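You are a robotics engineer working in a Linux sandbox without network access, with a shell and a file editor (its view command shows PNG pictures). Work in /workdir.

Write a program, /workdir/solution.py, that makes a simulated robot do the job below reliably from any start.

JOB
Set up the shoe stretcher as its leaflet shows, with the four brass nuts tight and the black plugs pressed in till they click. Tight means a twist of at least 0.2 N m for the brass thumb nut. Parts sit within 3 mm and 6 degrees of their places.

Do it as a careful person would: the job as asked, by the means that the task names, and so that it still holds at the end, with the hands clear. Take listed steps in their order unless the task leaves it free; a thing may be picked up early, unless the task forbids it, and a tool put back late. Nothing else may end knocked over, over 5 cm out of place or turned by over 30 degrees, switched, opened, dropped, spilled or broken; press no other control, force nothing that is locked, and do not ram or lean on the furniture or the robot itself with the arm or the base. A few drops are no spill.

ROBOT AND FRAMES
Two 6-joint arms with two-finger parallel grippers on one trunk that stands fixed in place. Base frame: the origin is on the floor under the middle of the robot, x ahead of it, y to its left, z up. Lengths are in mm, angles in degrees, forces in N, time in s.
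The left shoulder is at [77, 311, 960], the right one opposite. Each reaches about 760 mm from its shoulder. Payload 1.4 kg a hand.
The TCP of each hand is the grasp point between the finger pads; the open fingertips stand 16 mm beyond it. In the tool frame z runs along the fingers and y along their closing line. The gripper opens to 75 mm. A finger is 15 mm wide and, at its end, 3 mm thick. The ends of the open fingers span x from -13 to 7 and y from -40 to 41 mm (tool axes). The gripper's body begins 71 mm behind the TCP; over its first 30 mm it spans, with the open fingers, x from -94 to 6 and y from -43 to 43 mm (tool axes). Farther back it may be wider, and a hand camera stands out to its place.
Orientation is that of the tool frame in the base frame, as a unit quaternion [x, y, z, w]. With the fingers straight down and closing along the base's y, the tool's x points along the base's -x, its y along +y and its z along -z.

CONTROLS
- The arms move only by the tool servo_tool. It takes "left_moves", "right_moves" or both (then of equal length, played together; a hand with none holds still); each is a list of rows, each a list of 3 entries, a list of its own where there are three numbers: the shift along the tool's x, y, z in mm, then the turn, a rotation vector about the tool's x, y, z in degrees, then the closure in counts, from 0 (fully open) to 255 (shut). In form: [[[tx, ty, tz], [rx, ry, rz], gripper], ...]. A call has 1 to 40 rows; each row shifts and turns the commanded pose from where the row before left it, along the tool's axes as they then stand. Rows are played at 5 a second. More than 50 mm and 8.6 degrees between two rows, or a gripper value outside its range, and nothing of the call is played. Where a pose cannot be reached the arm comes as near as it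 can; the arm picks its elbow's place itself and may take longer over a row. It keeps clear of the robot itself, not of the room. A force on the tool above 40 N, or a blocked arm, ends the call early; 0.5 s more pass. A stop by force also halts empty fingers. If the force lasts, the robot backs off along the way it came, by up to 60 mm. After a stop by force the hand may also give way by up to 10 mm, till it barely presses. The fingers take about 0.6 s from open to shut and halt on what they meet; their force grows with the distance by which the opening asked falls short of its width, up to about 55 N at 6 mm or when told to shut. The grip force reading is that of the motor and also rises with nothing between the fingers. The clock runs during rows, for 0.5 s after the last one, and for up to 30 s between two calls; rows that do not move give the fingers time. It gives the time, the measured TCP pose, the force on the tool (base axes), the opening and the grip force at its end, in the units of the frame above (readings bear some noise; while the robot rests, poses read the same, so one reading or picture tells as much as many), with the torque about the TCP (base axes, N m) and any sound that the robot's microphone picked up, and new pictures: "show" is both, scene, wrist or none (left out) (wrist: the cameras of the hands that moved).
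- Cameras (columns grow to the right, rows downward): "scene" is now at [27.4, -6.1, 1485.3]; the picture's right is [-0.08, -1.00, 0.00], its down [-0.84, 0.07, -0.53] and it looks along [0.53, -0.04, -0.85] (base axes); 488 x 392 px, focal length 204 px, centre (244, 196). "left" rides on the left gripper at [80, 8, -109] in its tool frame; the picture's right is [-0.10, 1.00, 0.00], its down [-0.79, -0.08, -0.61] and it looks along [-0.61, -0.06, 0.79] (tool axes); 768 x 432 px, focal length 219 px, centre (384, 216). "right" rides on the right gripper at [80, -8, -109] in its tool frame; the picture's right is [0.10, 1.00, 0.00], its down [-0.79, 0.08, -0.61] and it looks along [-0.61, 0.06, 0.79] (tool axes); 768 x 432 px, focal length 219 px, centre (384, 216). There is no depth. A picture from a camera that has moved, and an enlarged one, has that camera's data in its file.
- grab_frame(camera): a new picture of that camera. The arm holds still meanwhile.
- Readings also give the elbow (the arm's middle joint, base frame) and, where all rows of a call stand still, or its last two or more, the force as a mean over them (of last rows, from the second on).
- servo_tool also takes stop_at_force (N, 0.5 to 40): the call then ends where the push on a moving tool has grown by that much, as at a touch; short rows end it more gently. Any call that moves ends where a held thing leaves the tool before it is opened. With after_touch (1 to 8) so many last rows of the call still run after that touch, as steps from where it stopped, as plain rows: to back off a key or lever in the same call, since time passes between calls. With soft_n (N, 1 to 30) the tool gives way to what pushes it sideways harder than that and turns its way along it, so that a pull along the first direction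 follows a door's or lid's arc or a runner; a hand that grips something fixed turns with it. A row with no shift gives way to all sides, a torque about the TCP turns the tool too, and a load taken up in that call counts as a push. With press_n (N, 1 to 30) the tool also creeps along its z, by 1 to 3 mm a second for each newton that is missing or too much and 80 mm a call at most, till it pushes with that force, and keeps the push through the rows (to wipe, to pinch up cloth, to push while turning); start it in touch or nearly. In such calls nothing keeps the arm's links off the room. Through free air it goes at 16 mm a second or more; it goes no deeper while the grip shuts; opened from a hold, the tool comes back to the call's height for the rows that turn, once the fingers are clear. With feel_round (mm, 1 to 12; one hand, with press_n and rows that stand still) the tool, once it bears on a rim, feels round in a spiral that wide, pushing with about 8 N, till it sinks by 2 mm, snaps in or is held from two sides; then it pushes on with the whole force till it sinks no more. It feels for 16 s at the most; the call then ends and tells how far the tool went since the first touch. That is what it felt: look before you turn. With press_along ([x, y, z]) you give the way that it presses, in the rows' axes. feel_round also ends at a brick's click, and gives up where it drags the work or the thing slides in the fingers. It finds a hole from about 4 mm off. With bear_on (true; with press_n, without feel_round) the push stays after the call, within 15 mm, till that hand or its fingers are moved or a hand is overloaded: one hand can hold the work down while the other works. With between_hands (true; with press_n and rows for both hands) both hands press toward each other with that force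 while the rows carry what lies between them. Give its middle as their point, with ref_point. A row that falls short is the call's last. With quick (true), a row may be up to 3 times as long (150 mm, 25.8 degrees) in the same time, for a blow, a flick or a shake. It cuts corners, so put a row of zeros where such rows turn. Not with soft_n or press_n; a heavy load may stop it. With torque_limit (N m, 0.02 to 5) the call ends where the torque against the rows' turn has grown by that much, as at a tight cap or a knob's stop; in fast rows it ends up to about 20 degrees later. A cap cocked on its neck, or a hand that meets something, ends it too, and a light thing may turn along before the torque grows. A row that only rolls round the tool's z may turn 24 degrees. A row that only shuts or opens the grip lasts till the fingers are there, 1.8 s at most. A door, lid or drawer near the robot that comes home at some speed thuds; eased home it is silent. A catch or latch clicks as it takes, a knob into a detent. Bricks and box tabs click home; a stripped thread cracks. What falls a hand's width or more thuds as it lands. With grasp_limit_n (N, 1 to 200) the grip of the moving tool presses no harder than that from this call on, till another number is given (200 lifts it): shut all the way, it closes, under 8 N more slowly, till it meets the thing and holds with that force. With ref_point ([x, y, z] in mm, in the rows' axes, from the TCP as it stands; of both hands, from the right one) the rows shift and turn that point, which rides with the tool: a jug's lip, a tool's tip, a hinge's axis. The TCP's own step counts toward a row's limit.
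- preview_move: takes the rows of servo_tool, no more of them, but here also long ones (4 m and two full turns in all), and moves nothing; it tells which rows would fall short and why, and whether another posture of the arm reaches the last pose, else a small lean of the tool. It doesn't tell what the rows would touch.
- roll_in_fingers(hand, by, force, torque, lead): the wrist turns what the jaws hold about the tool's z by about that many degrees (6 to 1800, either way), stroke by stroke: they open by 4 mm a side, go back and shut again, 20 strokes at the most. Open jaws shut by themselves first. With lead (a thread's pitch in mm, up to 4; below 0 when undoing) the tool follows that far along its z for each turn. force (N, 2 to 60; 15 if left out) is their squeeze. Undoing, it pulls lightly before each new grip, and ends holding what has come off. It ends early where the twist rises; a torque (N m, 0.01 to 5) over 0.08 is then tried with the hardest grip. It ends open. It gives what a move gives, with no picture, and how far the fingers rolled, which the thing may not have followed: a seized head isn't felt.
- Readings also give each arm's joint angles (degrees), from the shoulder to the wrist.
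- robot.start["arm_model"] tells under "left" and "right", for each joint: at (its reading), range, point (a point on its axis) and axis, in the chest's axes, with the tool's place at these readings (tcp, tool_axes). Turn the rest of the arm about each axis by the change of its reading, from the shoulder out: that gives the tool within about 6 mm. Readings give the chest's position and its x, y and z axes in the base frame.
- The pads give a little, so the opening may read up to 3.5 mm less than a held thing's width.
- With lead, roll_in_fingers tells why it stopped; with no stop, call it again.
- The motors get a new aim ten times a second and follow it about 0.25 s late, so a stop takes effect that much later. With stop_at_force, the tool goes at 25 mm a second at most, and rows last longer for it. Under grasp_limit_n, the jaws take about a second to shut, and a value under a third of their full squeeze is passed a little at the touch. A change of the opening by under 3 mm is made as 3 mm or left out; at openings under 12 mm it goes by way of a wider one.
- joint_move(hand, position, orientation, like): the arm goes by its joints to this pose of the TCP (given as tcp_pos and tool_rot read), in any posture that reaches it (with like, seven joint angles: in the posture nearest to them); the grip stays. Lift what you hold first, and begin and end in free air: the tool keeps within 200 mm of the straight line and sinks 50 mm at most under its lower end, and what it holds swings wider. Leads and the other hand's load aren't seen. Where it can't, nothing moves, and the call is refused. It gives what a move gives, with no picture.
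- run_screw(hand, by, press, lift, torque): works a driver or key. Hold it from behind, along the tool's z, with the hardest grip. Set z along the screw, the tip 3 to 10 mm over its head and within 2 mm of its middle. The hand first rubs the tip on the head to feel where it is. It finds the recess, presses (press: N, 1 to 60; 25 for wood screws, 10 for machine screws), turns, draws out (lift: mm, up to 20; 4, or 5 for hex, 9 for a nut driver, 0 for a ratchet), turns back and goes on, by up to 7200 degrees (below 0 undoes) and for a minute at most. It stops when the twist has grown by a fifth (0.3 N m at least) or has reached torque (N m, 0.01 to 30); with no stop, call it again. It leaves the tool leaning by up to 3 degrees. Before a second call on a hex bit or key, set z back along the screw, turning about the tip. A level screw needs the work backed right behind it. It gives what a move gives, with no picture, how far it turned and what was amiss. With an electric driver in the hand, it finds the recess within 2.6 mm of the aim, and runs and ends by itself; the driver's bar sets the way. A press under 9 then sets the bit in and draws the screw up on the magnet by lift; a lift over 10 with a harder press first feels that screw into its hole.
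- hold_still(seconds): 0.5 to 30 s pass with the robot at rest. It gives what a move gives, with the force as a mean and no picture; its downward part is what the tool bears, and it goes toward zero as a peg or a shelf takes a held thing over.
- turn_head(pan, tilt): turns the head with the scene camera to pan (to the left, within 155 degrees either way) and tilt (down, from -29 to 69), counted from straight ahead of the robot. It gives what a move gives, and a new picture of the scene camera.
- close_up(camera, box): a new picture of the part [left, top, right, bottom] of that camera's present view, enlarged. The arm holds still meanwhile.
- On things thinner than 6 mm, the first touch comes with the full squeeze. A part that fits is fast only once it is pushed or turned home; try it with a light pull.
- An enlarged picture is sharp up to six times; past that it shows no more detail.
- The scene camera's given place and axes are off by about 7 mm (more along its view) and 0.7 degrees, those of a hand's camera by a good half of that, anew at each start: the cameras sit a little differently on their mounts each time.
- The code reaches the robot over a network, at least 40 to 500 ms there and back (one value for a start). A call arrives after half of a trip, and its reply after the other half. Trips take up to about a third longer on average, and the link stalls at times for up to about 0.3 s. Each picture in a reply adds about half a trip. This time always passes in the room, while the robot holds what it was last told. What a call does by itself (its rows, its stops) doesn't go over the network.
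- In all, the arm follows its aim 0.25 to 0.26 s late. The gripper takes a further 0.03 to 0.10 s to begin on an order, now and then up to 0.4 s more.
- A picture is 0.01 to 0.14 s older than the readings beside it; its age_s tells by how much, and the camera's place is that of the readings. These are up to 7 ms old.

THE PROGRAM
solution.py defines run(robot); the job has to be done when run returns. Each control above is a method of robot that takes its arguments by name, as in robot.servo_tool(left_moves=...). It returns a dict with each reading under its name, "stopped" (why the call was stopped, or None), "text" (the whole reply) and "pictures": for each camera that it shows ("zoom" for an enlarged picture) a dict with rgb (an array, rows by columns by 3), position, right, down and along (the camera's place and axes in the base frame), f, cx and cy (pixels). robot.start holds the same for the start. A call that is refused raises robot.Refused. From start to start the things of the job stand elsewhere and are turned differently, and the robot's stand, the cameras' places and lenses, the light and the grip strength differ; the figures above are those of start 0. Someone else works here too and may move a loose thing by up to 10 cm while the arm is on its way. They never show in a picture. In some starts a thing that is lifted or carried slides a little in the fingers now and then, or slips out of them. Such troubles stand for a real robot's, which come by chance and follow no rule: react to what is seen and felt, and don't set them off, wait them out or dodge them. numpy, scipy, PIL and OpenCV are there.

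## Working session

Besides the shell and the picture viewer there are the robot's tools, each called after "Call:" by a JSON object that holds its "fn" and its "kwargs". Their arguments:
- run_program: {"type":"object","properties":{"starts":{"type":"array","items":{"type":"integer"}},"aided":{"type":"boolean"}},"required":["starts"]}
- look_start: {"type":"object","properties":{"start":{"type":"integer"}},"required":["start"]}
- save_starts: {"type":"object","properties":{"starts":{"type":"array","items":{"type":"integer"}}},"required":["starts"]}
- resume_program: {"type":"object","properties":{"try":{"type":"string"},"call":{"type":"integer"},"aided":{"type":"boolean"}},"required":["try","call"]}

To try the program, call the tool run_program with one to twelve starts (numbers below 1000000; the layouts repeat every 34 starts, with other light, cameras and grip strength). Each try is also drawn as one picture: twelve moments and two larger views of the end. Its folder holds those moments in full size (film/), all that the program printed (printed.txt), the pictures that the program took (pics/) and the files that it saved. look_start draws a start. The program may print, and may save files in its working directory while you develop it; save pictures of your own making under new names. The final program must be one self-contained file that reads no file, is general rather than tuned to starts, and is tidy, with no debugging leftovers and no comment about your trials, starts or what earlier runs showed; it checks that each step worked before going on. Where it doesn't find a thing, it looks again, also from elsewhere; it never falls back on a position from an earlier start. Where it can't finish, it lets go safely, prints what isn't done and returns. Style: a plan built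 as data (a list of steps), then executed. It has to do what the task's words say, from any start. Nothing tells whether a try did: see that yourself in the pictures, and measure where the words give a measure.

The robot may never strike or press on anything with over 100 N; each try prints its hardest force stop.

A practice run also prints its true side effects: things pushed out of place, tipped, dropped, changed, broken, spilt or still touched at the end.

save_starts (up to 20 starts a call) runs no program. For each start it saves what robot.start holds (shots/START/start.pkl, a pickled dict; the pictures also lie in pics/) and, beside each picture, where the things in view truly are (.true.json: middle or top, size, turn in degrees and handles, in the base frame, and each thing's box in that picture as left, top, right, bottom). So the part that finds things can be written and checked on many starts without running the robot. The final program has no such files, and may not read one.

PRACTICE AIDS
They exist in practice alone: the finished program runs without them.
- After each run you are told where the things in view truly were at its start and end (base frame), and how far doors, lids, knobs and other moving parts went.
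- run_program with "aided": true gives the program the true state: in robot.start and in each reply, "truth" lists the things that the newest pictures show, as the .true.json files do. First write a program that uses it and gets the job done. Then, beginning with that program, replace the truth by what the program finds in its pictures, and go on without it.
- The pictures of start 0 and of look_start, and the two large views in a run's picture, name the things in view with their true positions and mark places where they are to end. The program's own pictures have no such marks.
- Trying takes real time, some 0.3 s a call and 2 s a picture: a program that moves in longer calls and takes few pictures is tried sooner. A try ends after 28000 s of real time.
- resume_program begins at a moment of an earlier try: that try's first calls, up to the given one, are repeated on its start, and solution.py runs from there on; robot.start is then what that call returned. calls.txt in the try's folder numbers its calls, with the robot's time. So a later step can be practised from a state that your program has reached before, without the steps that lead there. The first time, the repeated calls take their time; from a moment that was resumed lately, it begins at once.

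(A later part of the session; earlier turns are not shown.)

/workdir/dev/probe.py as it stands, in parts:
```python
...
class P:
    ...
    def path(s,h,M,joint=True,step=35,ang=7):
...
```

Call:
{"fn": "run_program", "kwargs": {"starts": [95,96,97,98,99,100,101,102,104,105,106,107]}}

```text
start 95: the program ran to its end; ended at 2491 s after 964 calls; force stops 0; side effects: none; picture: runs/088_start95/film.png
truly, at the start (base frame, mm): left outer toe half middle [537.0, 310.0, 753.0], turned -89.0 degrees; left inner toe half middle [520.0, 185.0, 753.0], turned -108.0 degrees; spreader wedge middle [492.0, 395.0, 753.0], turned -70.0 degrees; instep block middle [710.0, 409.0, 750.0], turned 113.0 degrees; heel riser middle [313.0, 190.0, 746.0], turned -57.0 degrees; heel block middle [366.0, 313.0, 757.0], turned -93.0 degrees; right outer toe half middle [492.0, -257.0, 753.0], turned -65.0 degrees; right inner toe half middle [514.0, -127.0, 753.0], turned -90.0 degrees; spreader wedge middle [238.0, -220.0, 753.0], turned -50.0 degrees; instep block middle [680.0, -209.0, 750.0], turned -92.0 degrees; heel riser middle [372.0, -133.0, 746.0], turned -98.0 degrees; heel block middle [361.0, -238.0, 757.0], turned -95.0 degrees; pressure plug middle [435.0, 424.0, 749.0], turned -141.0 degrees; pressure plug middle [257.0, 399.0, 749.0], turned 147.0 degrees; brass thumb nut middle [276.0, 304.0, 747.0], turned -5.0 degrees; brass thumb nut middle [217.0, 275.0, 747.0], turned 128.0 degrees
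truly, at the end (base frame, mm): left outer toe half middle [477.0, 121.0, 771.0], turned -90.0 degrees; left inner toe half middle [480.0, 73.0, 771.0], turned -90.0 degrees; spreader wedge middle [425.0, 97.0, 771.0], turned -90.0 degrees; instep block middle [431.0, -36.0, 794.0], turned -93.0 degrees; heel riser middle [325.0, 96.0, 764.0], turned -90.0 degrees; heel block middle [326.0, 96.0, 787.0], turned -90.0 degrees; right outer toe half middle [477.0, -61.0, 771.0], turned -90.0 degrees; right inner toe half middle [481.0, -12.0, 771.0], turned -90.0 degrees; spreader wedge middle [425.0, -36.0, 771.0], turned -90.0 degrees; instep block middle [430.0, 96.0, 794.0], turned -90.0 degrees; heel riser middle [325.0, -36.0, 764.0], turned -90.0 degrees; heel block middle [325.0, -35.0, 787.0], turned -90.0 degrees; brass thumb nut middle [416.0, 96.0, 811.0], turned -56.0 degrees; brass thumb nut middle [316.0, -36.0, 811.0], turned -101.0 degrees; pressure plug middle [489.0, -9.0, 786.0], turned -97.0 degrees; pressure plug middle [480.0, -65.0, 786.0], turned -160.0 degrees
fit the instep block (left stretcher): stopped in row 8 (right hand): the held thing left the tool; the commanded pose is now the measured one
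The shoe stretcher is set up.

start 96: the program ran to its end; ended at 2396 s after 887 calls; force stops 0; side effects: none; picture: runs/088_start96/film.png
truly, at the start (base frame, mm): left outer toe half middle [544.0, 194.0, 753.0], turned -90.0 degrees; left inner toe half middle [567.0, 119.0, 753.0], turned -102.0 degrees; spreader wedge middle [573.0, 252.0, 753.0], turned -108.0 degrees; instep block middle [630.0, 334.0, 750.0], turned 77.0 degrees; heel riser middle [280.0, -35.0, 746.0], turned 2.0 degrees; heel block middle [364.0, 113.0, 757.0], turned 72.0 degrees; right outer toe half middle [549.0, -356.0, 753.0], turned -83.0 degrees; right inner toe half middle [538.0, -233.0, 753.0], turned -100.0 degrees; spreader wedge middle [685.0, -451.0, 753.0], turned -90.0 degrees; instep block middle [585.0, -452.0, 750.0], turned -38.0 degrees; heel riser middle [394.0, -233.0, 746.0], turned -94.0 degrees; heel block middle [369.0, -344.0, 757.0], turned -30.0 degrees; pressure plug middle [493.0, 259.0, 749.0], turned -175.0 degrees; pressure plug middle [333.0, 353.0, 749.0], turned -82.0 degrees; brass thumb nut middle [271.0, 87.0, 747.0], turned 49.0 degrees; brass thumb nut middle [442.0, 124.0, 747.0], turned 68.0 degrees
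truly, at the end (base frame, mm): left outer toe half middle [527.0, 21.0, 771.0], turned -90.0 degrees; left inner toe half middle [531.0, -27.0, 771.0], turned -90.0 degrees; spreader wedge middle [475.0, -3.0, 771.0], turned -90.0 degrees; instep block middle [479.0, -137.0, 794.0], turned -91.0 degrees; heel riser middle [375.0, -4.0, 764.0], turned -90.0 degrees; heel block middle [375.0, -136.0, 787.0], turned -91.0 degrees; right outer toe half middle [528.0, -161.0, 771.0], turned -90.0 degrees; right inner toe half middle [530.0, -112.0, 771.0], turned -90.0 degrees; spreader wedge middle [475.0, -136.0, 771.0], turned -90.0 degrees; instep block middle [479.0, -4.0, 794.0], turned -91.0 degrees; heel riser middle [376.0, -136.0, 764.0], turned -90.0 degrees; heel block middle [376.0, -4.0, 787.0], turned -90.0 degrees; pressure plug middle [539.0, -30.0, 786.0], turned 137.0 degrees; pressure plug middle [530.0, 25.0, 786.0], turned 104.0 degrees; brass thumb nut middle [366.0, -4.0, 811.0], turned -171.0 degrees; brass thumb nut middle [466.0, -4.0, 811.0], turned 15.0 degrees
The shoe stretcher is set up.

start 97: the program ran to its end; ended at 2591 s after 1034 calls; force stops 0; side effects: none; picture: runs/088_start97/film.png
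truly, at the start (base frame, mm): left outer toe half middle [519.0, 284.0, 753.0], turned -79.0 degrees; left inner toe half middle [550.0, 199.0, 753.0], turned -90.0 degrees; spreader wedge middle [471.0, 369.0, 753.0], turned -122.0 degrees; heel riser middle [393.0, 199.0, 746.0], turned 91.0 degrees; heel block middle [304.0, 495.0, 757.0], turned 158.0 degrees; right outer toe half middle [537.0, -214.0, 753.0], turned -94.0 degrees; right inner toe half middle [546.0, -135.0, 753.0], turned -81.0 degrees; spreader wedge middle [300.0, -339.0, 753.0], turned -151.0 degrees; instep block middle [639.0, -355.0, 750.0], turned -27.0 degrees; heel riser middle [354.0, -131.0, 746.0], turned -97.0 degrees; heel block middle [400.0, -236.0, 757.0], turned -92.0 degrees; pressure plug middle [315.0, 299.0, 749.0], turned -146.0 degrees; pressure plug middle [295.0, 121.0, 749.0], turned -151.0 degrees; brass thumb nut middle [290.0, 42.0, 747.0], turned -23.0 degrees; brass thumb nut middle [570.0, 411.0, 747.0], turned -11.0 degrees; pressure plug middle [269.0, -174.0, 749.0], turned -143.0 degrees
truly, at the end (base frame, mm): left outer toe half middle [528.0, 121.0, 771.0], turned -90.0 degrees; left inner toe half middle [530.0, 72.0, 771.0], turned -90.0 degrees; spreader wedge middle [475.0, 96.0, 771.0], turned -90.0 degrees; instep block middle [480.0, -36.0, 794.0], turned -90.0 degrees; heel riser middle [376.0, 95.0, 764.0], turned -90.0 degrees; heel block middle [375.0, -36.0, 787.0], turned -90.0 degrees; right outer toe half middle [527.0, -61.0, 771.0], turned -91.0 degrees; right inner toe half middle [530.0, -13.0, 771.0], turned -90.0 degrees; spreader wedge middle [475.0, -37.0, 771.0], turned -90.0 degrees; instep block middle [481.0, 95.0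, 794.0], turned -91.0 degrees; heel riser middle [376.0, -36.0, 764.0], turned -90.0 degrees; heel block middle [377.0, 96.0, 787.0], turned -89.0 degrees; pressure plug middle [537.0, 69.0, 786.0], turned 116.0 degrees; pressure plug middle [531.0, 125.0, 786.0], turned 161.0 degrees; brass thumb nut middle [466.0, 96.0, 811.0], turned 174.0 degrees; brass thumb nut middle [366.0, 96.0, 811.0], turned -92.0 degrees
The shoe stretcher is set up.

start 98: the program ran to its end; ended at 2887 s after 963 calls; force stops 0; side effects: none; picture: runs/088_start98/film.png
truly, at the start (base frame, mm): left outer toe half middle [515.0, 339.0, 753.0], turned -94.0 degrees; left inner toe half middle [537.0, 251.0, 753.0], turned -104.0 degrees; spreader wedge middle [426.0, 441.0, 753.0], turned 137.0 degrees; instep block middle [536.0, 486.0, 750.0], turned 152.0 degrees; heel riser middle [350.0, 250.0, 746.0], turned -74.0 degrees; heel block middle [360.0, 367.0, 757.0], turned -97.0 degrees; right outer toe half middle [481.0, -178.0, 753.0], turned -90.0 degrees; right inner toe half middle [532.0, -113.0, 753.0], turned -87.0 degrees; spreader wedge middle [663.0, -213.0, 753.0], turned 69.0 degrees; instep block middle [537.0, -287.0, 750.0], turned 65.0 degrees; heel riser middle [350.0, -83.0, 746.0], turned -162.0 degrees; heel block middle [302.0, -199.0, 757.0], turned -102.0 degrees; pressure plug middle [264.0, 425.0, 749.0], turned 157.0 degrees; pressure plug middle [258.0, 191.0, 749.0], turned 134.0 degrees; brass thumb nut middle [277.0, 255.0, 747.0], turned 11.0 degrees; brass thumb nut middle [236.0, 520.0, 747.0], turned 164.0 degrees
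truly, at the end (base frame, mm): left outer toe half middle [478.0, 172.0, 771.0], turned -90.0 degrees; left inner toe half middle [481.0, 122.0, 771.0], turned -90.0 degrees; spreader wedge middle [425.0, 146.0, 771.0], turned -90.0 degrees; instep block middle [430.0, 146.0, 794.0], turned -91.0 degrees; heel riser middle [327.0, 15.0, 764.0], turned -90.0 degrees; heel block middle [326.0, 146.0, 787.0], turned -90.0 degrees; right outer toe half middle [477.0, -11.0, 771.0], turned -90.0 degrees; right inner toe half middle [481.0, 38.0, 771.0], turned -89.0 degrees; spreader wedge middle [426.0, 14.0, 771.0], turned -91.0 degrees; instep block middle [430.0, 14.0, 794.0], turned -91.0 degrees; heel riser middle [326.0, 147.0, 764.0], turned -90.0 degrees; heel block middle [327.0, 15.0, 787.0], turned -90.0 degrees; pressure plug middle [480.0, -15.0, 786.0], turned -162.0 degrees; brass thumb nut middle [416.0, 146.0, 811.0], turned -116.0 degrees; brass thumb nut middle [316.0, 146.0, 811.0], turned 157.0 degrees; pressure plug middle [489.0, 40.0, 786.0], turned -42.0 degrees
The shoe stretcher is set up.

start 99: the program ran to its end; ended at 2890 s after 994 calls; force stops 0; side effects: none; picture: runs/088_start99/film.png
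truly, at the start (base frame, mm): left outer toe half middle [435.0, 195.0, 753.0], turned -92.0 degrees; left inner toe half middle [434.0, 113.0, 753.0], turned -85.0 degrees; spreader wedge middle [465.0, 285.0, 753.0], turned 66.0 degrees; instep block middle [666.0, 319.0, 750.0], turned -88.0 degrees; heel riser middle [242.0, -60.0, 746.0], turned 172.0 degrees; heel block middle [301.0, 118.0, 757.0], turned -164.0 degrees; right outer toe half middle [517.0, -343.0, 753.0], turned -92.0 degrees; right inner toe half middle [573.0, -244.0, 753.0], turned -97.0 degrees; spreader wedge middle [430.0, -420.0, 753.0], turned -85.0 degrees; instep block middle [669.0, -367.0, 750.0], turned 30.0 degrees; heel riser middle [322.0, -259.0, 746.0], turned 0.0 degrees; heel block middle [328.0, -353.0, 757.0], turned -94.0 degrees; pressure plug middle [347.0, 336.0, 749.0], turned -115.0 degrees; pressure plug middle [414.0, 318.0, 749.0], turned 95.0 degrees; brass thumb nut middle [251.0, 26.0, 747.0], turned -128.0 degrees; brass thumb nut middle [227.0, 101.0, 747.0], turned 164.0 degrees
truly, at the end (base frame, mm): left outer toe half middle [478.0, 21.0, 771.0], turned -90.0 degrees; left inner toe half middle [481.0, -27.0, 771.0], turned -89.0 degrees; spreader wedge middle [425.0, -3.0, 771.0], turned -90.0 degrees; instep block middle [430.0, -4.0, 794.0], turned -91.0 degrees; heel riser middle [326.0, -136.0, 764.0], turned -91.0 degrees; heel block middle [326.0, -4.0, 787.0], turned -90.0 degrees; right outer toe half middle [477.0, -161.0, 771.0], turned -90.0 degrees; right inner toe half middle [480.0, -112.0, 771.0], turned -90.0 degrees; spreader wedge middle [425.0, -136.0, 771.0], turned -90.0 degrees; instep block middle [430.0, -135.0,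 794.0], turned -90.0 degrees; heel riser middle [325.0, -4.0, 764.0], turned -90.0 degrees; heel block middle [327.0, -135.0, 787.0], turned -91.0 degrees; pressure plug middle [480.0, -165.0, 786.0], turned 147.0 degrees; pressure plug middle [481.0, 25.0, 786.0], turned 124.0 degrees; brass thumb nut middle [316.0, -136.0, 811.0], turned 93.0 degrees; brass thumb nut middle [416.0, -4.0, 811.0], turned 95.0 degrees
fit the inner toe half (right stretcher): stopped in row 5 (right hand): the held thing left the tool; the commanded pose is now the measured one
fit the instep block (left stretcher): the instep block was missed
The shoe stretcher is set up.

start 100: the program ran to its end; ended at 2719 s after 1013 calls; force stops 0; side effects: none; picture: runs/088_start100/film.png
truly, at the start (base frame, mm): left outer toe half middle [488.0, 274.0, 753.0], turned -76.0 degrees; left inner toe half middle [498.0, 168.0, 753.0], turned -90.0 degrees; instep block middle [591.0, 391.0, 750.0], turned 79.0 degrees; heel riser middle [235.0, 80.0, 746.0], turned -169.0 degrees; heel block middle [287.0, 217.0, 757.0], turned -6.0 degrees; right outer toe half middle [503.0, -262.0, 753.0], turned -87.0 degrees; right inner toe half middle [444.0, -184.0, 753.0], turned -82.0 degrees; spreader wedge middle [462.0, -352.0, 753.0], turned 55.0 degrees; instep block middle [655.0, -404.0, 750.0], turned 174.0 degrees; heel riser middle [293.0, -183.0, 746.0], turned 156.0 degrees; heel block middle [350.0, -296.0, 757.0], turned -90.0 degrees; pressure plug middle [240.0, 406.0, 749.0], turned 81.0 degrees; pressure plug middle [455.0, 116.0, 749.0], turned 136.0 degrees; brass thumb nut middle [363.0, 151.0, 747.0], turned 50.0 degrees; brass thumb nut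 middle [244.0, 309.0, 747.0], turned 13.0 degrees; pressure plug middle [254.0, -356.0, 749.0], turned 119.0 degrees
truly, at the end (base frame, mm): left outer toe half middle [478.0, 70.0, 771.0], turned -90.0 degrees; left inner toe half middle [480.0, 22.0, 771.0], turned -90.0 degrees; spreader wedge middle [425.0, 46.0, 771.0], turned -90.0 degrees; instep block middle [429.0, 46.0, 794.0], turned -90.0 degrees; heel riser middle [327.0, -86.0, 764.0], turned -90.0 degrees; heel block middle [326.0, 46.0, 787.0], turned -90.0 degrees; right outer toe half middle [478.0, -112.0, 771.0], turned -90.0 degrees; right inner toe half middle [481.0, -63.0, 771.0], turned -90.0 degrees; spreader wedge middle [426.0, -86.0, 771.0], turned -90.0 degrees; instep block middle [429.0, -87.0, 794.0], turned -91.0 degrees; heel riser middle [327.0, 45.0, 764.0], turned -90.0 degrees; heel block middle [326.0, -86.0, 787.0], turned -90.0 degrees; pressure plug middle [481.0, 74.0, 786.0], turned 137.0 degrees; pressure plug middle [481.0, -116.0, 786.0], turned 119.0 degrees; brass thumb nut middle [416.0, 46.0, 811.0], turned 171.0 degrees; brass thumb nut middle [316.0, 46.0, 811.0], turned 133.0 degrees
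The shoe stretcher is set up.

start 101: the program ran to its end; ended at 2476 s after 869 calls; force stops 0; side effects: none; picture: runs/088_start101/film.png
truly, at the start (base frame, mm): left outer toe half middle [494.0, 144.0, 753.0], turned -90.0 degrees; left inner toe half middle [493.0, 62.0, 753.0], turned -75.0 degrees; spreader wedge middle [416.0, 249.0, 753.0], turned 0.0 degrees; instep block middle [511.0, 236.0, 750.0], turned -24.0 degrees; heel riser middle [353.0, 71.0, 746.0], turned -5.0 degrees; heel block middle [303.0, 165.0, 757.0], turned -82.0 degrees; right outer toe half middle [417.0, -395.0, 753.0], turned -83.0 degrees; right inner toe half middle [461.0, -287.0, 753.0], turned -74.0 degrees; spreader wedge middle [265.0, -333.0, 753.0], turned 179.0 degrees; instep block middle [574.0, -484.0, 750.0], turned -100.0 degrees; heel riser middle [243.0, -186.0, 746.0], turned -4.0 degrees; heel block middle [638.0, -377.0, 757.0], turned 121.0 degrees; pressure plug middle [370.0, 151.0, 749.0], turned -108.0 degrees; pressure plug middle [286.0, 76.0, 749.0], turned 0.0 degrees; brass thumb nut middle [255.0, 276.0, 747.0], turned -172.0 degrees; brass thumb nut middle [589.0, 210.0, 747.0], turned -176.0 degrees
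truly, at the end (base frame, mm): left outer toe half middle [478.0, -29.0, 771.0], turned -90.0 degrees; left inner toe half middle [480.0, -77.0, 771.0], turned -90.0 degrees; spreader wedge middle [426.0, -54.0, 771.0], turned -87.0 degrees; instep block middle [429.0, -55.0, 794.0], turned -90.0 degrees; heel riser middle [325.0, -54.0, 764.0], turned -90.0 degrees; heel block middle [326.0, -54.0, 787.0], turned -90.0 degrees; right outer toe half middle [478.0, -211.0, 771.0], turned -90.0 degrees; right inner toe half middle [480.0, -163.0, 771.0], turned -90.0 degrees; spreader wedge middle [425.0, -186.0, 771.0], turned -90.0 degrees; instep block middle [430.0, -186.0, 794.0], turned -91.0 degrees; heel riser middle [326.0, -186.0, 764.0], turned -90.0 degrees; heel block middle [326.0, -186.0, 787.0], turned -91.0 degrees; pressure plug middle [480.0, -215.0, 786.0], turned 159.0 degrees; pressure plug middle [487.0, -80.0, 786.0], turned 105.0 degrees; brass thumb nut middle [316.0, -54.0, 811.0], turned -100.0 degrees; brass thumb nut middle [316.0, -186.0, 811.0], turned 146.0 degrees
The shoe stretcher is set up.

start 102: the program ran to its end; ended at 2677 s after 965 calls; force stops 0; side effects: none; picture: runs/088_start102/film.png
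truly, at the start (base frame, mm): left outer toe half middle [616.0, 264.0, 753.0], turned -90.0 degrees; left inner toe half middle [627.0, 164.0, 753.0], turned -91.0 degrees; spreader wedge middle [702.0, 347.0, 753.0], turned 163.0 degrees; instep block middle [586.0, 365.0, 750.0], turned -16.0 degrees; heel riser middle [483.0, 220.0, 746.0], turned -94.0 degrees; heel block middle [347.0, 375.0, 757.0], turned 3.0 degrees; right outer toe half middle [690.0, -279.0, 753.0], turned -88.0 degrees; right inner toe half middle [621.0, -177.0, 753.0], turned -96.0 degrees; spreader wedge middle [481.0, -284.0, 753.0], turned 18.0 degrees; instep block middle [553.0, -285.0, 750.0], turned 8.0 degrees; heel riser middle [387.0, -185.0, 746.0], turned 106.0 degrees; heel block middle [401.0, -303.0, 757.0], turned -90.0 degrees; pressure plug middle [331.0, 269.0, 749.0], turned 94.0 degrees; pressure plug middle [514.0, 396.0, 749.0], turned 61.0 degrees; brass thumb nut middle [460.0, 119.0, 747.0], turned 109.0 degrees; brass thumb nut middle [342.0, 6.0, 747.0], turned 72.0 degrees
truly, at the end (base frame, mm): left outer toe half middle [577.0, 71.0, 771.0], turned -90.0 degrees; left inner toe half middle [581.0, 22.0, 771.0], turned -90.0 degrees; spreader wedge middle [526.0, -86.0, 771.0], turned -90.0 degrees; instep block middle [530.0, 46.0, 794.0], turned -90.0 degrees; heel riser middle [426.0, 46.0, 764.0], turned -91.0 degrees; heel block middle [427.0, 46.0, 787.0], turned -91.0 degrees; right outer toe half middle [578.0, -111.0, 771.0], turned -90.0 degrees; right inner toe half middle [580.0, -62.0, 771.0], turned -90.0 degrees; spreader wedge middle [526.0, 46.0, 771.0], turned -92.0 degrees; instep block middle [530.0, -86.0, 794.0], turned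 -90.0 degrees; heel riser middle [426.0, -86.0, 764.0], turned -90.0 degrees; heel block middle [426.0, -86.0, 787.0], turned -91.0 degrees; pressure plug middle [580.0, 75.0, 786.0], turned -153.0 degrees; pressure plug middle [581.0, -115.0, 786.0], turned 141.0 degrees; brass thumb nut middle [416.0, -86.0, 811.0], turned 126.0 degrees; brass thumb nut middle [516.0, 46.0, 811.0], turned 14.0 degrees
press the outer plug till it clicks (left stretcher): the plug did not click
The shoe stretcher is set up.

start 104: the program ran to its end; ended at 2544 s after 1005 calls; force stops 0; side effects: none; picture: runs/088_start104/film.png
truly, at the start (base frame, mm): left outer toe half middle [535.0, 233.0, 753.0], turned -89.0 degrees; left inner toe half middle [582.0, 159.0, 753.0], turned -97.0 degrees; spreader wedge middle [302.0, 270.0, 753.0], turned -174.0 degrees; instep block middle [533.0, 378.0, 750.0], turned 14.0 degrees; heel riser middle [308.0, 161.0, 746.0], turned -106.0 degrees; heel block middle [244.0, 420.0, 757.0], turned 8.0 degrees; right outer toe half middle [524.0, -296.0, 753.0], turned -73.0 degrees; right inner toe half middle [495.0, -177.0, 753.0], turned -82.0 degrees; spreader wedge middle [297.0, -423.0, 753.0], turned 78.0 degrees; instep block middle [581.0, -391.0, 750.0], turned 91.0 degrees; heel riser middle [315.0, -189.0, 746.0], turned 83.0 degrees; heel block middle [322.0, -299.0, 757.0], turned 15.0 degrees; pressure plug middle [675.0, 273.0, 749.0], turned 25.0 degrees; pressure plug middle [478.0, 301.0, 749.0], turned 37.0 degrees; brass thumb nut middle [254.0, -30.0, 747.0], turned 27.0 degrees; brass thumb nut middle [463.0, 361.0, 747.0], turned 55.0 degrees
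truly, at the end (base frame, mm): left outer toe half middle [477.0, 71.0, 771.0], turned -90.0 degrees; left inner toe half middle [480.0, 22.0, 771.0], turned -90.0 degrees; spreader wedge middle [426.0, -86.0, 771.0], turned -91.0 degrees; instep block middle [430.0, 46.0, 794.0], turned -91.0 degrees; heel riser middle [327.0, 47.0, 764.0], turned -91.0 degrees; heel block middle [327.0, -86.0, 787.0], turned -90.0 degrees; right outer toe half middle [478.0, -111.0, 771.0], turned -90.0 degrees; right inner toe half middle [481.0, -62.0, 771.0], turned -90.0 degrees; spreader wedge middle [425.0, 47.0, 771.0], turned -90.0 degrees; instep block middle [430.0, -86.0, 794.0], turned -91.0 degrees; heel riser middle [326.0, -86.0, 764.0], turned -91.0 degrees; heel block middle [327.0, 46.0, 787.0], turned -91.0 degrees; pressure plug middle [481.0, -115.0, 786.0], turned 137.0 degrees; pressure plug middle [480.0, 75.0, 786.0], turned 143.0 degrees; brass thumb nut middle [316.0, -86.0, 811.0], turned -158.0 degrees; brass thumb nut middle [416.0, 46.0, 811.0], turned -33.0 degrees
The shoe stretcher is set up.

start 105: the program ran to its end; ended at 3382 s after 1251 calls; force stops 0; side effects: none; picture: runs/088_start105/film.png
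truly, at the start (base frame, mm): left outer toe half middle [462.0, 230.0, 753.0], turned -97.0 degrees; left inner toe half middle [440.0, 148.0, 753.0], turned -87.0 degrees; spreader wedge middle [201.0, 284.0, 753.0], turned -59.0 degrees; instep block middle [393.0, 369.0, 750.0], turned -4.0 degrees; heel riser middle [201.0, 176.0, 746.0], turned -145.0 degrees; heel block middle [310.0, 243.0, 757.0], turned 59.0 degrees; right outer toe half middle [443.0, -274.0, 753.0], turned -92.0 degrees; right inner toe half middle [448.0, -208.0, 753.0], turned -90.0 degrees; spreader wedge middle [194.0, -368.0, 753.0], turned -72.0 degrees; instep block middle [403.0, -389.0, 750.0], turned -74.0 degrees; heel riser middle [267.0, -192.0, 746.0], turned 31.0 degrees; heel block middle [245.0, -292.0, 757.0], turned -92.0 degrees; pressure plug middle [279.0, 400.0, 749.0], turned 119.0 degrees; pressure plug middle [591.0, 429.0, 749.0], turned 96.0 degrees; brass thumb nut middle [199.0, -68.0, 747.0], turned 143.0 degrees; brass thumb nut middle [499.0, 298.0, 747.0], turned -44.0 degrees
truly, at the end (base frame, mm): left outer toe half middle [427.0, 72.0, 771.0], turned -90.0 degrees; left inner toe half middle [431.0, 23.0, 771.0], turned -90.0 degrees; spreader wedge middle [376.0, -86.0, 771.0], turned -90.0 degrees; instep block middle [380.0, 46.0, 794.0], turned -90.0 degrees; heel riser middle [276.0, -86.0, 764.0], turned -91.0 degrees; heel block middle [276.0, -86.0, 787.0], turned -90.0 degrees; right outer toe half middle [427.0, -111.0, 771.0], turned -90.0 degrees; right inner toe half middle [430.0, -63.0, 771.0], turned -90.0 degrees; spreader wedge middle [375.0, 46.0, 771.0], turned -90.0 degrees; instep block middle [380.0, -86.0, 794.0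], turned -90.0 degrees; heel riser middle [276.0, 46.0, 764.0], turned -90.0 degrees; heel block middle [276.0, 46.0, 787.0], turned -90.0 degrees; pressure plug middle [429.0, 76.0, 786.0], turned 138.0 degrees; pressure plug middle [430.0, -115.0, 786.0], turned -49.0 degrees; brass thumb nut middle [366.0, 46.0, 811.0], turned -55.0 degrees; brass thumb nut middle [266.0, 46.0, 811.0], turned -124.0 degrees
fit the spreader wedge (left stretcher): stopped in row 4 (left hand): the held thing left the tool; the commanded pose is now the measured one
stand a plug in the outer toe half (right stretcher): the plug is not on its seat
stand a plug in the outer toe half (right stretcher): the plug is not seen where it was
stand a plug in the outer toe half (right stretcher): the plug is not seen where it was
fit the instep block (left stretcher): stopped in row 9 (left hand): the held thing left the tool; the commanded pose is now the measured one
The shoe stretcher is set up.

start 106: the program ran to its end; ended at 2536 s after 952 calls; force stops 0; side effects: none; picture: runs/088_start106/film.png
truly, at the start (base frame, mm): left outer toe half middle [540.0, 377.0, 753.0], turned -79.0 degrees; left inner toe half middle [574.0, 236.0, 753.0], turned -80.0 degrees; spreader wedge middle [658.0, 438.0, 753.0], turned -55.0 degrees; instep block middle [288.0, 376.0, 750.0], turned -128.0 degrees; heel riser middle [384.0, 252.0, 746.0], turned 169.0 degrees; heel block middle [406.0, 367.0, 757.0], turned -98.0 degrees; right outer toe half middle [544.0, -184.0, 753.0], turned -90.0 degrees; right inner toe half middle [580.0, -120.0, 753.0], turned -88.0 degrees; spreader wedge middle [589.0, -272.0, 753.0], turned 10.0 degrees; instep block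 middle [740.0, -284.0, 750.0], turned 160.0 degrees; heel riser middle [431.0, -96.0, 746.0], turned -102.0 degrees; heel block middle [407.0, -201.0, 757.0], turned -80.0 degrees; pressure plug middle [589.0, 459.0, 749.0], turned -144.0 degrees; pressure plug middle [604.0, 514.0, 749.0], turned 6.0 degrees; brass thumb nut middle [453.0, 505.0, 747.0], turned 147.0 degrees; brass thumb nut middle [327.0, 507.0, 747.0], turned 128.0 degrees
truly, at the end (base frame, mm): left outer toe half middle [528.0, 171.0, 771.0], turned -90.0 degrees; left inner toe half middle [531.0, 122.0, 771.0], turned -90.0 degrees; instep block middle [480.0, 146.0, 794.0], turned -90.0 degrees; heel riser middle [375.0, 146.0, 764.0], turned -90.0 degrees; heel block middle [375.0, 146.0, 787.0], turned -90.0 degrees; right outer toe half middle [527.0, -10.0, 771.0], turned -90.0 degrees; right inner toe half middle [530.0, 37.0, 771.0], turned -90.0 degrees; spreader wedge middle [476.0, 14.0, 771.0], turned -90.0 degrees; instep block middle [479.0, 14.0, 794.0], turned -90.0 degrees; heel riser middle [377.0, 14.0, 764.0], turned -90.0 degrees; heel block middle [376.0, 14.0, 787.0], turned -91.0 degrees; pressure plug middle [529.0, -14.0, 786.0], turned -116.0 degrees; brass thumb nut middle [366.0, 14.0, 811.0], turned 13.0 degrees; brass thumb nut middle [366.0, 146.0, 811.0], turned 39.0 degrees; pressure plug middle [538.0, 120.0, 786.0], turned -160.0 degrees; pressure plug middle [537.0, 40.0, 786.0], turned -116.0 degrees
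The shoe stretcher is set up.

start 107: the program ran to its end; ended at 2323 s after 921 calls; force stops 0; side effects: none; picture: runs/088_start107/film.png
truly, at the start (base frame, mm): left outer toe half middle [547.0, 230.0, 753.0], turned -87.0 degrees; left inner toe half middle [535.0, 135.0, 753.0], turned -88.0 degrees; spreader wedge middle [562.0, 357.0, 753.0], turned -97.0 degrees; instep block middle [653.0, 340.0, 750.0], turned -170.0 degrees; heel riser middle [398.0, 145.0, 746.0], turned -72.0 degrees; heel block middle [374.0, 252.0, 757.0], turned -3.0 degrees; right outer toe half middle [543.0, -325.0, 753.0], turned -86.0 degrees; right inner toe half middle [553.0, -215.0, 753.0], turned -97.0 degrees; spreader wedge middle [705.0, -258.0, 753.0], turned -61.0 degrees; instep block middle [684.0, -388.0, 750.0], turned 39.0 degrees; heel riser middle [413.0, -203.0, 746.0], turned -85.0 degrees; heel block middle [340.0, -290.0, 757.0], turned -98.0 degrees; pressure plug middle [292.0, 293.0, 749.0], turned 108.0 degrees; pressure plug middle [571.0, 299.0, 749.0], turned -149.0 degrees; brass thumb nut middle [296.0, 153.0, 747.0], turned 109.0 degrees; brass thumb nut middle [311.0, 349.0, 747.0], turned 111.0 degrees
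truly, at the end (base frame, mm): left outer toe half middle [528.0, 71.0, 771.0], turned -90.0 degrees; left inner toe half middle [531.0, 23.0, 771.0], turned -89.0 degrees; instep block middle [479.0, 47.0, 794.0], turned -91.0 degrees; heel riser middle [376.0, -86.0, 764.0], turned -90.0 degrees; heel block middle [376.0, 46.0, 787.0], turned -90.0 degrees; right outer toe half middle [528.0, -110.0, 771.0], turned -90.0 degrees; right inner toe half middle [531.0, -62.0, 771.0], turned -90.0 degrees; spreader wedge middle [476.0, -86.0, 771.0], turned -90.0 degrees; instep block middle [479.0, -86.0, 794.0], turned -90.0 degrees; heel riser middle [376.0, 46.0, 764.0], turned -90.0 degrees; heel block middle [376.0, -86.0, 787.0], turned -90.0 degrees; brass thumb nut middle [466.0, -86.0, 811.0], turned 48.0 degrees; brass thumb nut middle [366.0, 46.0, 811.0], turned -30.0 degrees; pressure plug middle [538.0, -60.0, 786.0], turned -93.0 degrees; pressure plug middle [531.0, -114.0, 786.0], turned 83.0 degrees; brass thumb nut middle [366.0, -86.0, 811.0], turned 113.0 degrees
slip a nut over the heel post (left stretcher): stopped in row 7 (left hand): the held thing left the tool; the commanded pose is now the measured one
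The shoe stretcher is set up.
```

```bash
cd /workdir && ls runs/088_start95/film && python3 - <<'E'
import glob,cv2,numpy as np
T=[]
for s in (95,96,97,98,99,100,101,102,104,105,106,107):
    fs=sorted(glob.glob(f"runs/088_start{s}/film/*.png"))
    im=cv2.imread(fs[-1]); 
    b,g,r=[im[...,k].astype(float) for k in range(3)]
    m=((r>1.5*g)&(r>1.5*b)&(r>60)).astype(np.uint8)
    m=cv2.morphologyEx(m,cv2.MORPH_CLOSE,np.ones((15,15),np.uint8))
    n,l,st,c=cv2.connectedComponentsWithStats(m); k=1+st[1:,4].argmax(); x,y,w,h=st[k,:4]
    cx,cy=x+w//2,y+h//2; R=int(max(w,h)*.6)
    crop=im[max(cy-R,0):cy+R,max(cx-R,0):cx+R]
    crop=cv2.resize(crop,(440,440),interpolation=cv2.INTER_CUBIC); cv2.putText(crop,str(s),(5,25),0,.8,(255,255,0),2); T.append(crop)
    print(s,fs[-1],im.shape,w,h)
cv2.imwrite("v/ends088.png",np.vstack([np.hstack(T[i:i+4]) for i in (0,4,8)]))
E
```

```text
00_0s.png
01_60s.png
02_145s.png
03_238s.png
04_377s.png
05_580s.png
06_902s.png
07_1051s.png
08_1300s.png
09_1609s.png
10_2102s.png
11_2491s.png
95 runs/088_start95/film/11_2491s.png (400, 640, 3) 66 67
96 runs/088_start96/film/11_2396s.png (400, 640, 3) 73 97
97 runs/088_start97/film/11_2591s.png (400, 640, 3) 67 104
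98 runs/088_start98/film/11_2887s.png (400, 640, 3) 84 84
99 runs/088_start99/film/11_2890s.png (400, 640, 3) 77 78
100 runs/088_start100/film/11_2719s.png (400, 640, 3) 84 137
101 runs/088_start101/film/11_2476s.png (400, 640, 3) 62 116
102 runs/088_start102/film/11_2677s.png (400, 640, 3) 69 116
104 runs/088_start104/film/11_2544s.png (400, 640, 3) 94 109
105 runs/088_start105/film/11_3382s.png (400, 640, 3) 72 75
106 runs/088_start106/film/11_2536s.png (400, 640, 3) 67 97
107 runs/088_start107/film/11_2323s.png (400, 640, 3) 61 124
```

View /workdir/v/ends088.png

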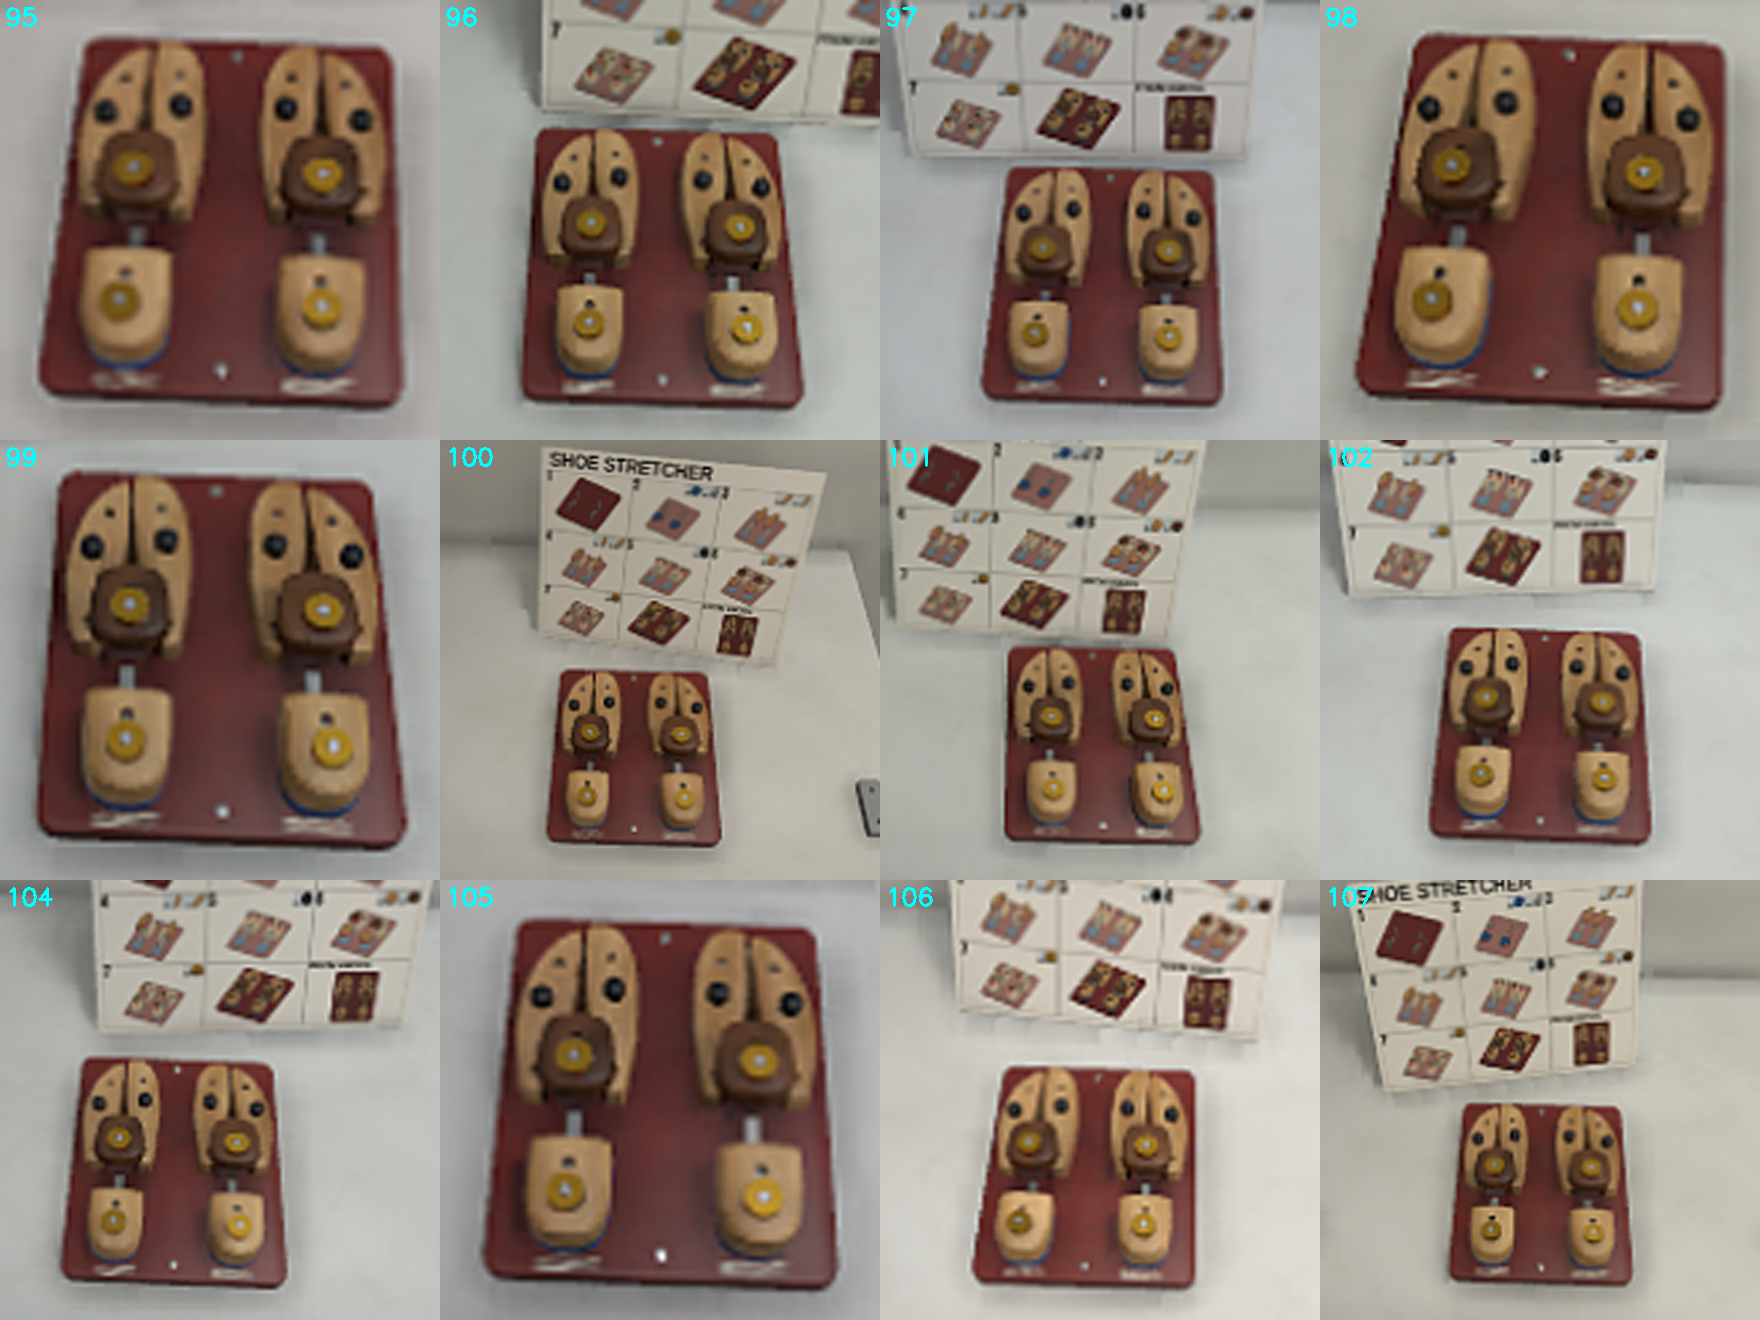

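```bash
cd /workdir && grep -n "wedge" runs/086_start239/notes.txt | cut -c1-170 | head -80; sed -n 1,129p src/b_shapes.py | grep -n -i "wedge\|riser" 
```

```text
26:49 loose wedge 0.96 1.00 5.34 0.00 [-0.3 -1.9  0.4]
92:138 loose wedge 0.28 0.42 1.70 0.00 [ 10.5   9.3 -13.6]
95:140 loose wedge 0.95 1.00 6.23 0.00 [ 1.2 -0.2 -0.6]
108:156 route wedge right 10.72 None False
110:159 loose wedge 0.93 1.00 4.33 0.00 [ 0.8 -0.4 -0.1]
111:159 route wedge right 10.82 None False
208:267 route wedge left 1.05 None True
210:270 loose wedge 0.81 1.00 5.52 0.00 [-0.1  1.3 -0. ]
211:270 route wedge left 1.05 None True
216:277 held wedge 1.00 1.00 [ 1.8  0.2  1.   0.1 -0.2  0.5]
217:277 held wedge 1.00 1.00 [ 1.8  0.2  1.   0.1 -0.2  0.5]
218:277 held wedge 1.00 1.00 [ 1.9  0.2  1.   0.2 -0.2  0.5]
221:280 TROUBLE fit the spreader wedge (left stretcher) stopped in row 15 (left hand): the held thing left the tool; the commanded pose is now the measured one
223:294 route wedge right 4.06 None True
225:298 loose wedge 0.82 1.00 5.64 0.00 [0.9 5.2 0.1]
226:298 route wedge right 4.21 None True
231:305 held wedge 0.91 0.93 [-0.7 -0.2  0.6 -0.3  0.1  0.3]
232:305 held wedge 0.91 0.93 [-0.7 -0.2  0.6 -0.3  0.1  0.3]
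233:305 held wedge 0.91 0.93 [-0.7 -0.2  0.7 -0.4  0.1  0.2]
237:310 route wedge left 1.36 None True
239:314 loose wedge 0.83 1.00 5.69 0.00 [ 2.5  4.4 -0.2]
240:314 route wedge left 1.46 None True
245:321 held wedge 0.99 1.00 [-1.  -0.   1.  -0.1 -0.4 -0. ]
246:321 held wedge 1.00 1.00 [-1.  -0.   1.  -0.1 -0.4 -0. ]
247:321 held wedge 0.99 1.00 [-1.  -0.   1.1 -0.1 -0.4 -0.1]
250:324 held wedge 0.99 1.00 [ 0.3  0.1 -0.4  0.2 -0.   0.2]
251:324 held wedge 0.97 1.00 [ 0.3  0.1 -0.4  0.2  0.   0.3]
252:324 held wedge 0.97 1.00 [ 0.3  0.1 -0.5  0.4  0.   0.3]
257:332 fitted wedge 0.74 0.41 140.29 [ 0.9 -0.8  1.3 -0.1 -0.5 -0. ]
258:332 STEP 7 fit the spreader wedge (left stretcher) True clock 850 cpu 14
260:332 route wedge left -6.28 None False
262:335 loose wedge 0.41 0.09 2.84 94.07 [ 0.9  1.  -2. ]
264:337 loose wedge 0.78 0.78 3.76 94.07 [-0.7  4.4  1. ]
267:339 loose wedge 0.94 0.94 4.57 94.07 [-1.  -0.4 -0.3]
268:339 route wedge left -5.67 None False
273:346 held wedge 0.72 0.09 [ 3.   0.5 -2.3 -1.  -4.  -1.2]
274:346 held wedge 0.73 0.09 [ 3.1  0.5 -2.3 -1.1 -4.  -1.2]
275:346 held wedge 0.72 0.09 [ 3.3  0.5 -2.8 -1.3 -3.6 -1.4]
281:355 loose wedge 1.00 1.00 6.41 0.00 [-0.2 -0.2  0. ]
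282:355 route wedge right 1.96 None True
284:359 loose wedge 0.88 1.00 5.62 0.00 [-0.2 -0.2 -0.1]
285:359 route wedge right 1.96 None True
290:366 held wedge 0.99 1.00 [ 0.3 -0.1 -0.5  1.4  0.4  2.1]
291:366 held wedge 0.99 1.00 [ 0.3 -0.1 -0.5  1.4  0.4  2.1]
292:366 held wedge 0.99 1.00 [ 0.3 -0.  -0.6  1.6  0.4  2.1]
295:369 held wedge 1.00 1.00 [-0.1  0.1  0.1  0.1 -0.   0.1]
296:369 held wedge 1.00 1.00 [-0.1  0.1  0.1  0.1 -0.   0.1]
297:369 held wedge 1.00 1.00 [-0.1  0.1  0.1  0.1 -0.1  0.1]
304:382 held wedge 0.99 1.00 [-0.1 -0.  -0.  -0.1  0.3  0.3]
305:382 held wedge 0.99 1.00 [-0.1 -0.  -0.  -0.1  0.3  0.3]
306:382 held wedge 0.99 1.00 [-0.1 -0.  -0.  -0.2  0.3  0.3]
312:392 fitted wedge 0.74 0.31 131.82 [ 1.2 -0.7 -0.2  0.  -0.6 -0.2]
313:392 STEP 8 fit the spreader wedge (right stretcher) True clock 998 cpu 13
75:    "heel riser": block("blue", HEEL, 12, [], (.5, .5), HEEL_HOLES),
78:    "wedge": block("grey", mirrored([(-12.1, 13.6), (31.1, 6.6)]), 26, [], (.6, .7), INSTEP_HOLES),
```

```bash
cd /workdir && python3 - <<'E'
import cv2,numpy as np,glob,os
fs=[f"runs/086_start239/ov/{n:04d}.jpg" for n in (270,277,355,359,366,369)]
T=[cv2.resize(cv2.imread(f),(640,360)) for f in fs if os.path.exists(f)]
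cv2.imwrite("v/wedge_ud.png",np.vstack([np.hstack(T[i:i+2]) for i in (0,2,4)]))
E
```

```text
(no output)
```

View /workdir/v/wedge_ud.png

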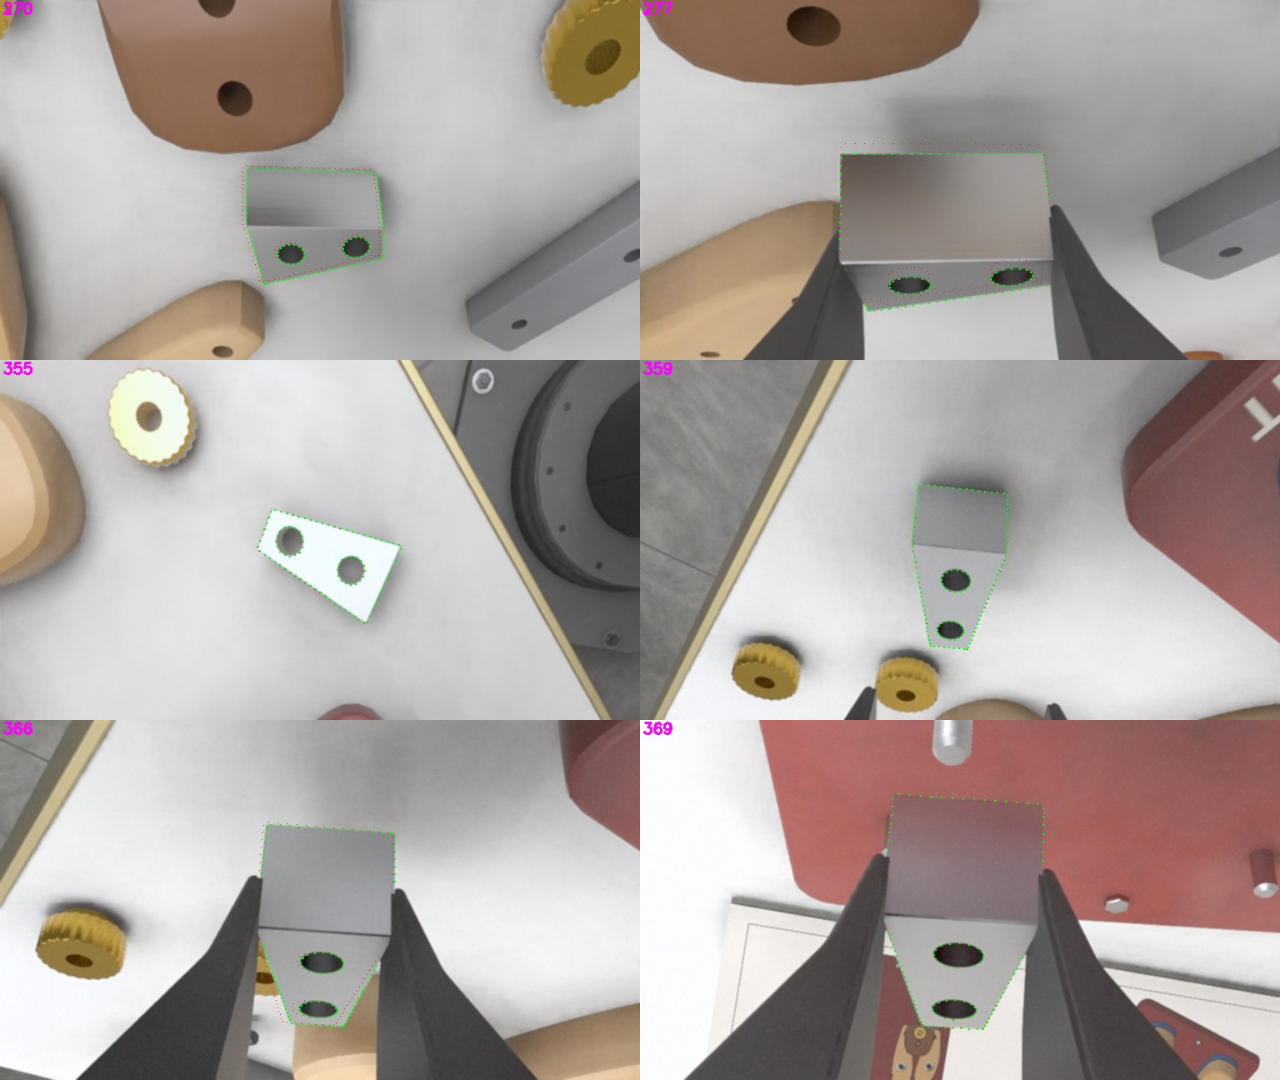

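```bash
cd /workdir && cmp solution.py old/release_088.py && cmp solution.py runs/088_start95/solution.py && echo same; grep -n "note(\|open(\|pickle\|truth\|imwrite\|sleep\|__import__\|/workdir" solution.py; grep -n "^import\|^from" solution.py; grep -n "print(" solution.py; grep -n "#" solution.py | grep -v "\-\-\-\-" | cut -c1-170; sed -n 1,20p solution.py; for s in 95 96 97 98 99 100 101 102 104 105 106 107; do echo "$s: $(tr '\n' '|' < runs/088_start$s/printed.txt | cut -c1-400)"; done
```

```text
same
8:from collections import namedtuple
9:from itertools import product
11:import cv2
12:import numpy as np
13:from scipy import ndimage, stats
14:from scipy.spatial import ConvexHull
15:from scipy.spatial.transform import Rotation
2585:            print(f"{title}: {trouble}")
2624:    print("Not done: " + "; ".join(step.title for step in steps) if steps else "The shoe stretcher is set up.")
18:# Poses are 4 x 4 matrices (or stacks of them); mm and degrees throughout.
182:# The world frame is the base plate's: origin in the middle of its top, x away from the robot.
183:# A wooden or metal part has its origin at the foot of its rear hole and x toward its toe.
262:    # The plug's origin is under its head, the nut's in its lower face.
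351:# Bands of hue with soft ends, and the saturations from which each begins to count and counts in full.
857:        # A toe half that is let go leaning toward its top rolls back onto it.
1056:# The part of the table in which things are looked for, in the robot's base frame.
1058:# The slab that the robot's trunk stands on, in the robot's base frame.
1289:# How far from a shoulder the fingers can still get behind a part, and how far they can grip one.
1293:# Where along a part its sides are gripped, and how far above its underside the fingertips end.
1369:                # The part slips away if it is much wider elsewhere than between the pads.
1373:                # The wedge is squeezed out of fingers that point toward its wide end.
1749:# Places of the hand over the plate (x, outward, z, inward heading, tilt) from which it is calibrated.
1917:        # The polished wedge mirrors what is round it, which hides much of its outline.
2010:# Readings of the twist on a nut (N m), which include up to 0.2 of the joints' friction: the aim, and the least.
2012:# The cost of a grasp above which it pays to move other parts out of its way.
"""Sets up the pair of shoe stretchers on their base plate.

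The head's camera finds the plate and the loose parts by their outlines, and each hand is calibrated against the plate.
Then PLAN, at the end of this file, is carried out step by step: risers, wedges and toe halves go on their pins, the
plugs are pressed in till they click, the blocks go on the posts, and the nuts are run down and tightened.
"""

from collections import namedtuple
from itertools import product

import cv2
import numpy as np
from scipy import ndimage, stats
from scipy.spatial import ConvexHull
from scipy.spatial.transform import Rotation

# ---------------------------------------------------------------- geometry
# Poses are 4 x 4 matrices (or stacks of them); mm and degrees throughout.

DOWN = np.array([0, 0, -1.])
95: fit the instep block (left stretcher): stopped in row 8 (right hand): the held thing left the tool; the commanded pose is now the measured one|The shoe stretcher is set up.|
96: The shoe stretcher is set up.|
97: The shoe stretcher is set up.|
98: The shoe stretcher is set up.|
99: fit the inner toe half (right stretcher): stopped in row 5 (right hand): the held thing left the tool; the commanded pose is now the measured one|fit the instep block (left stretcher): the instep block was missed|The shoe stretcher is set up.|
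100: The shoe stretcher is set up.|
101: The shoe stretcher is set up.|
102: press the outer plug till it clicks (left stretcher): the plug did not click|The shoe stretcher is set up.|
104: The shoe stretcher is set up.|
105: fit the spreader wedge (left stretcher): stopped in row 4 (left hand): the held thing left the tool; the commanded pose is now the measured one|stand a plug in the outer toe half (right stretcher): the plug is not on its seat|stand a plug in the outer toe half (right stretcher): the plug is not seen where it was|stand a plug in the outer toe half (right stretcher): the plug is not seen where it wa
106: The shoe stretcher is set up.|
107: slip a nut over the heel post (left stretcher): stopped in row 7 (left hand): the held thing left the tool; the commanded pose is now the measured one|The shoe stretcher is set up.|grep: warning: stray \ before -
grep: warning: stray \ before -
grep: warning: stray \ before -
```

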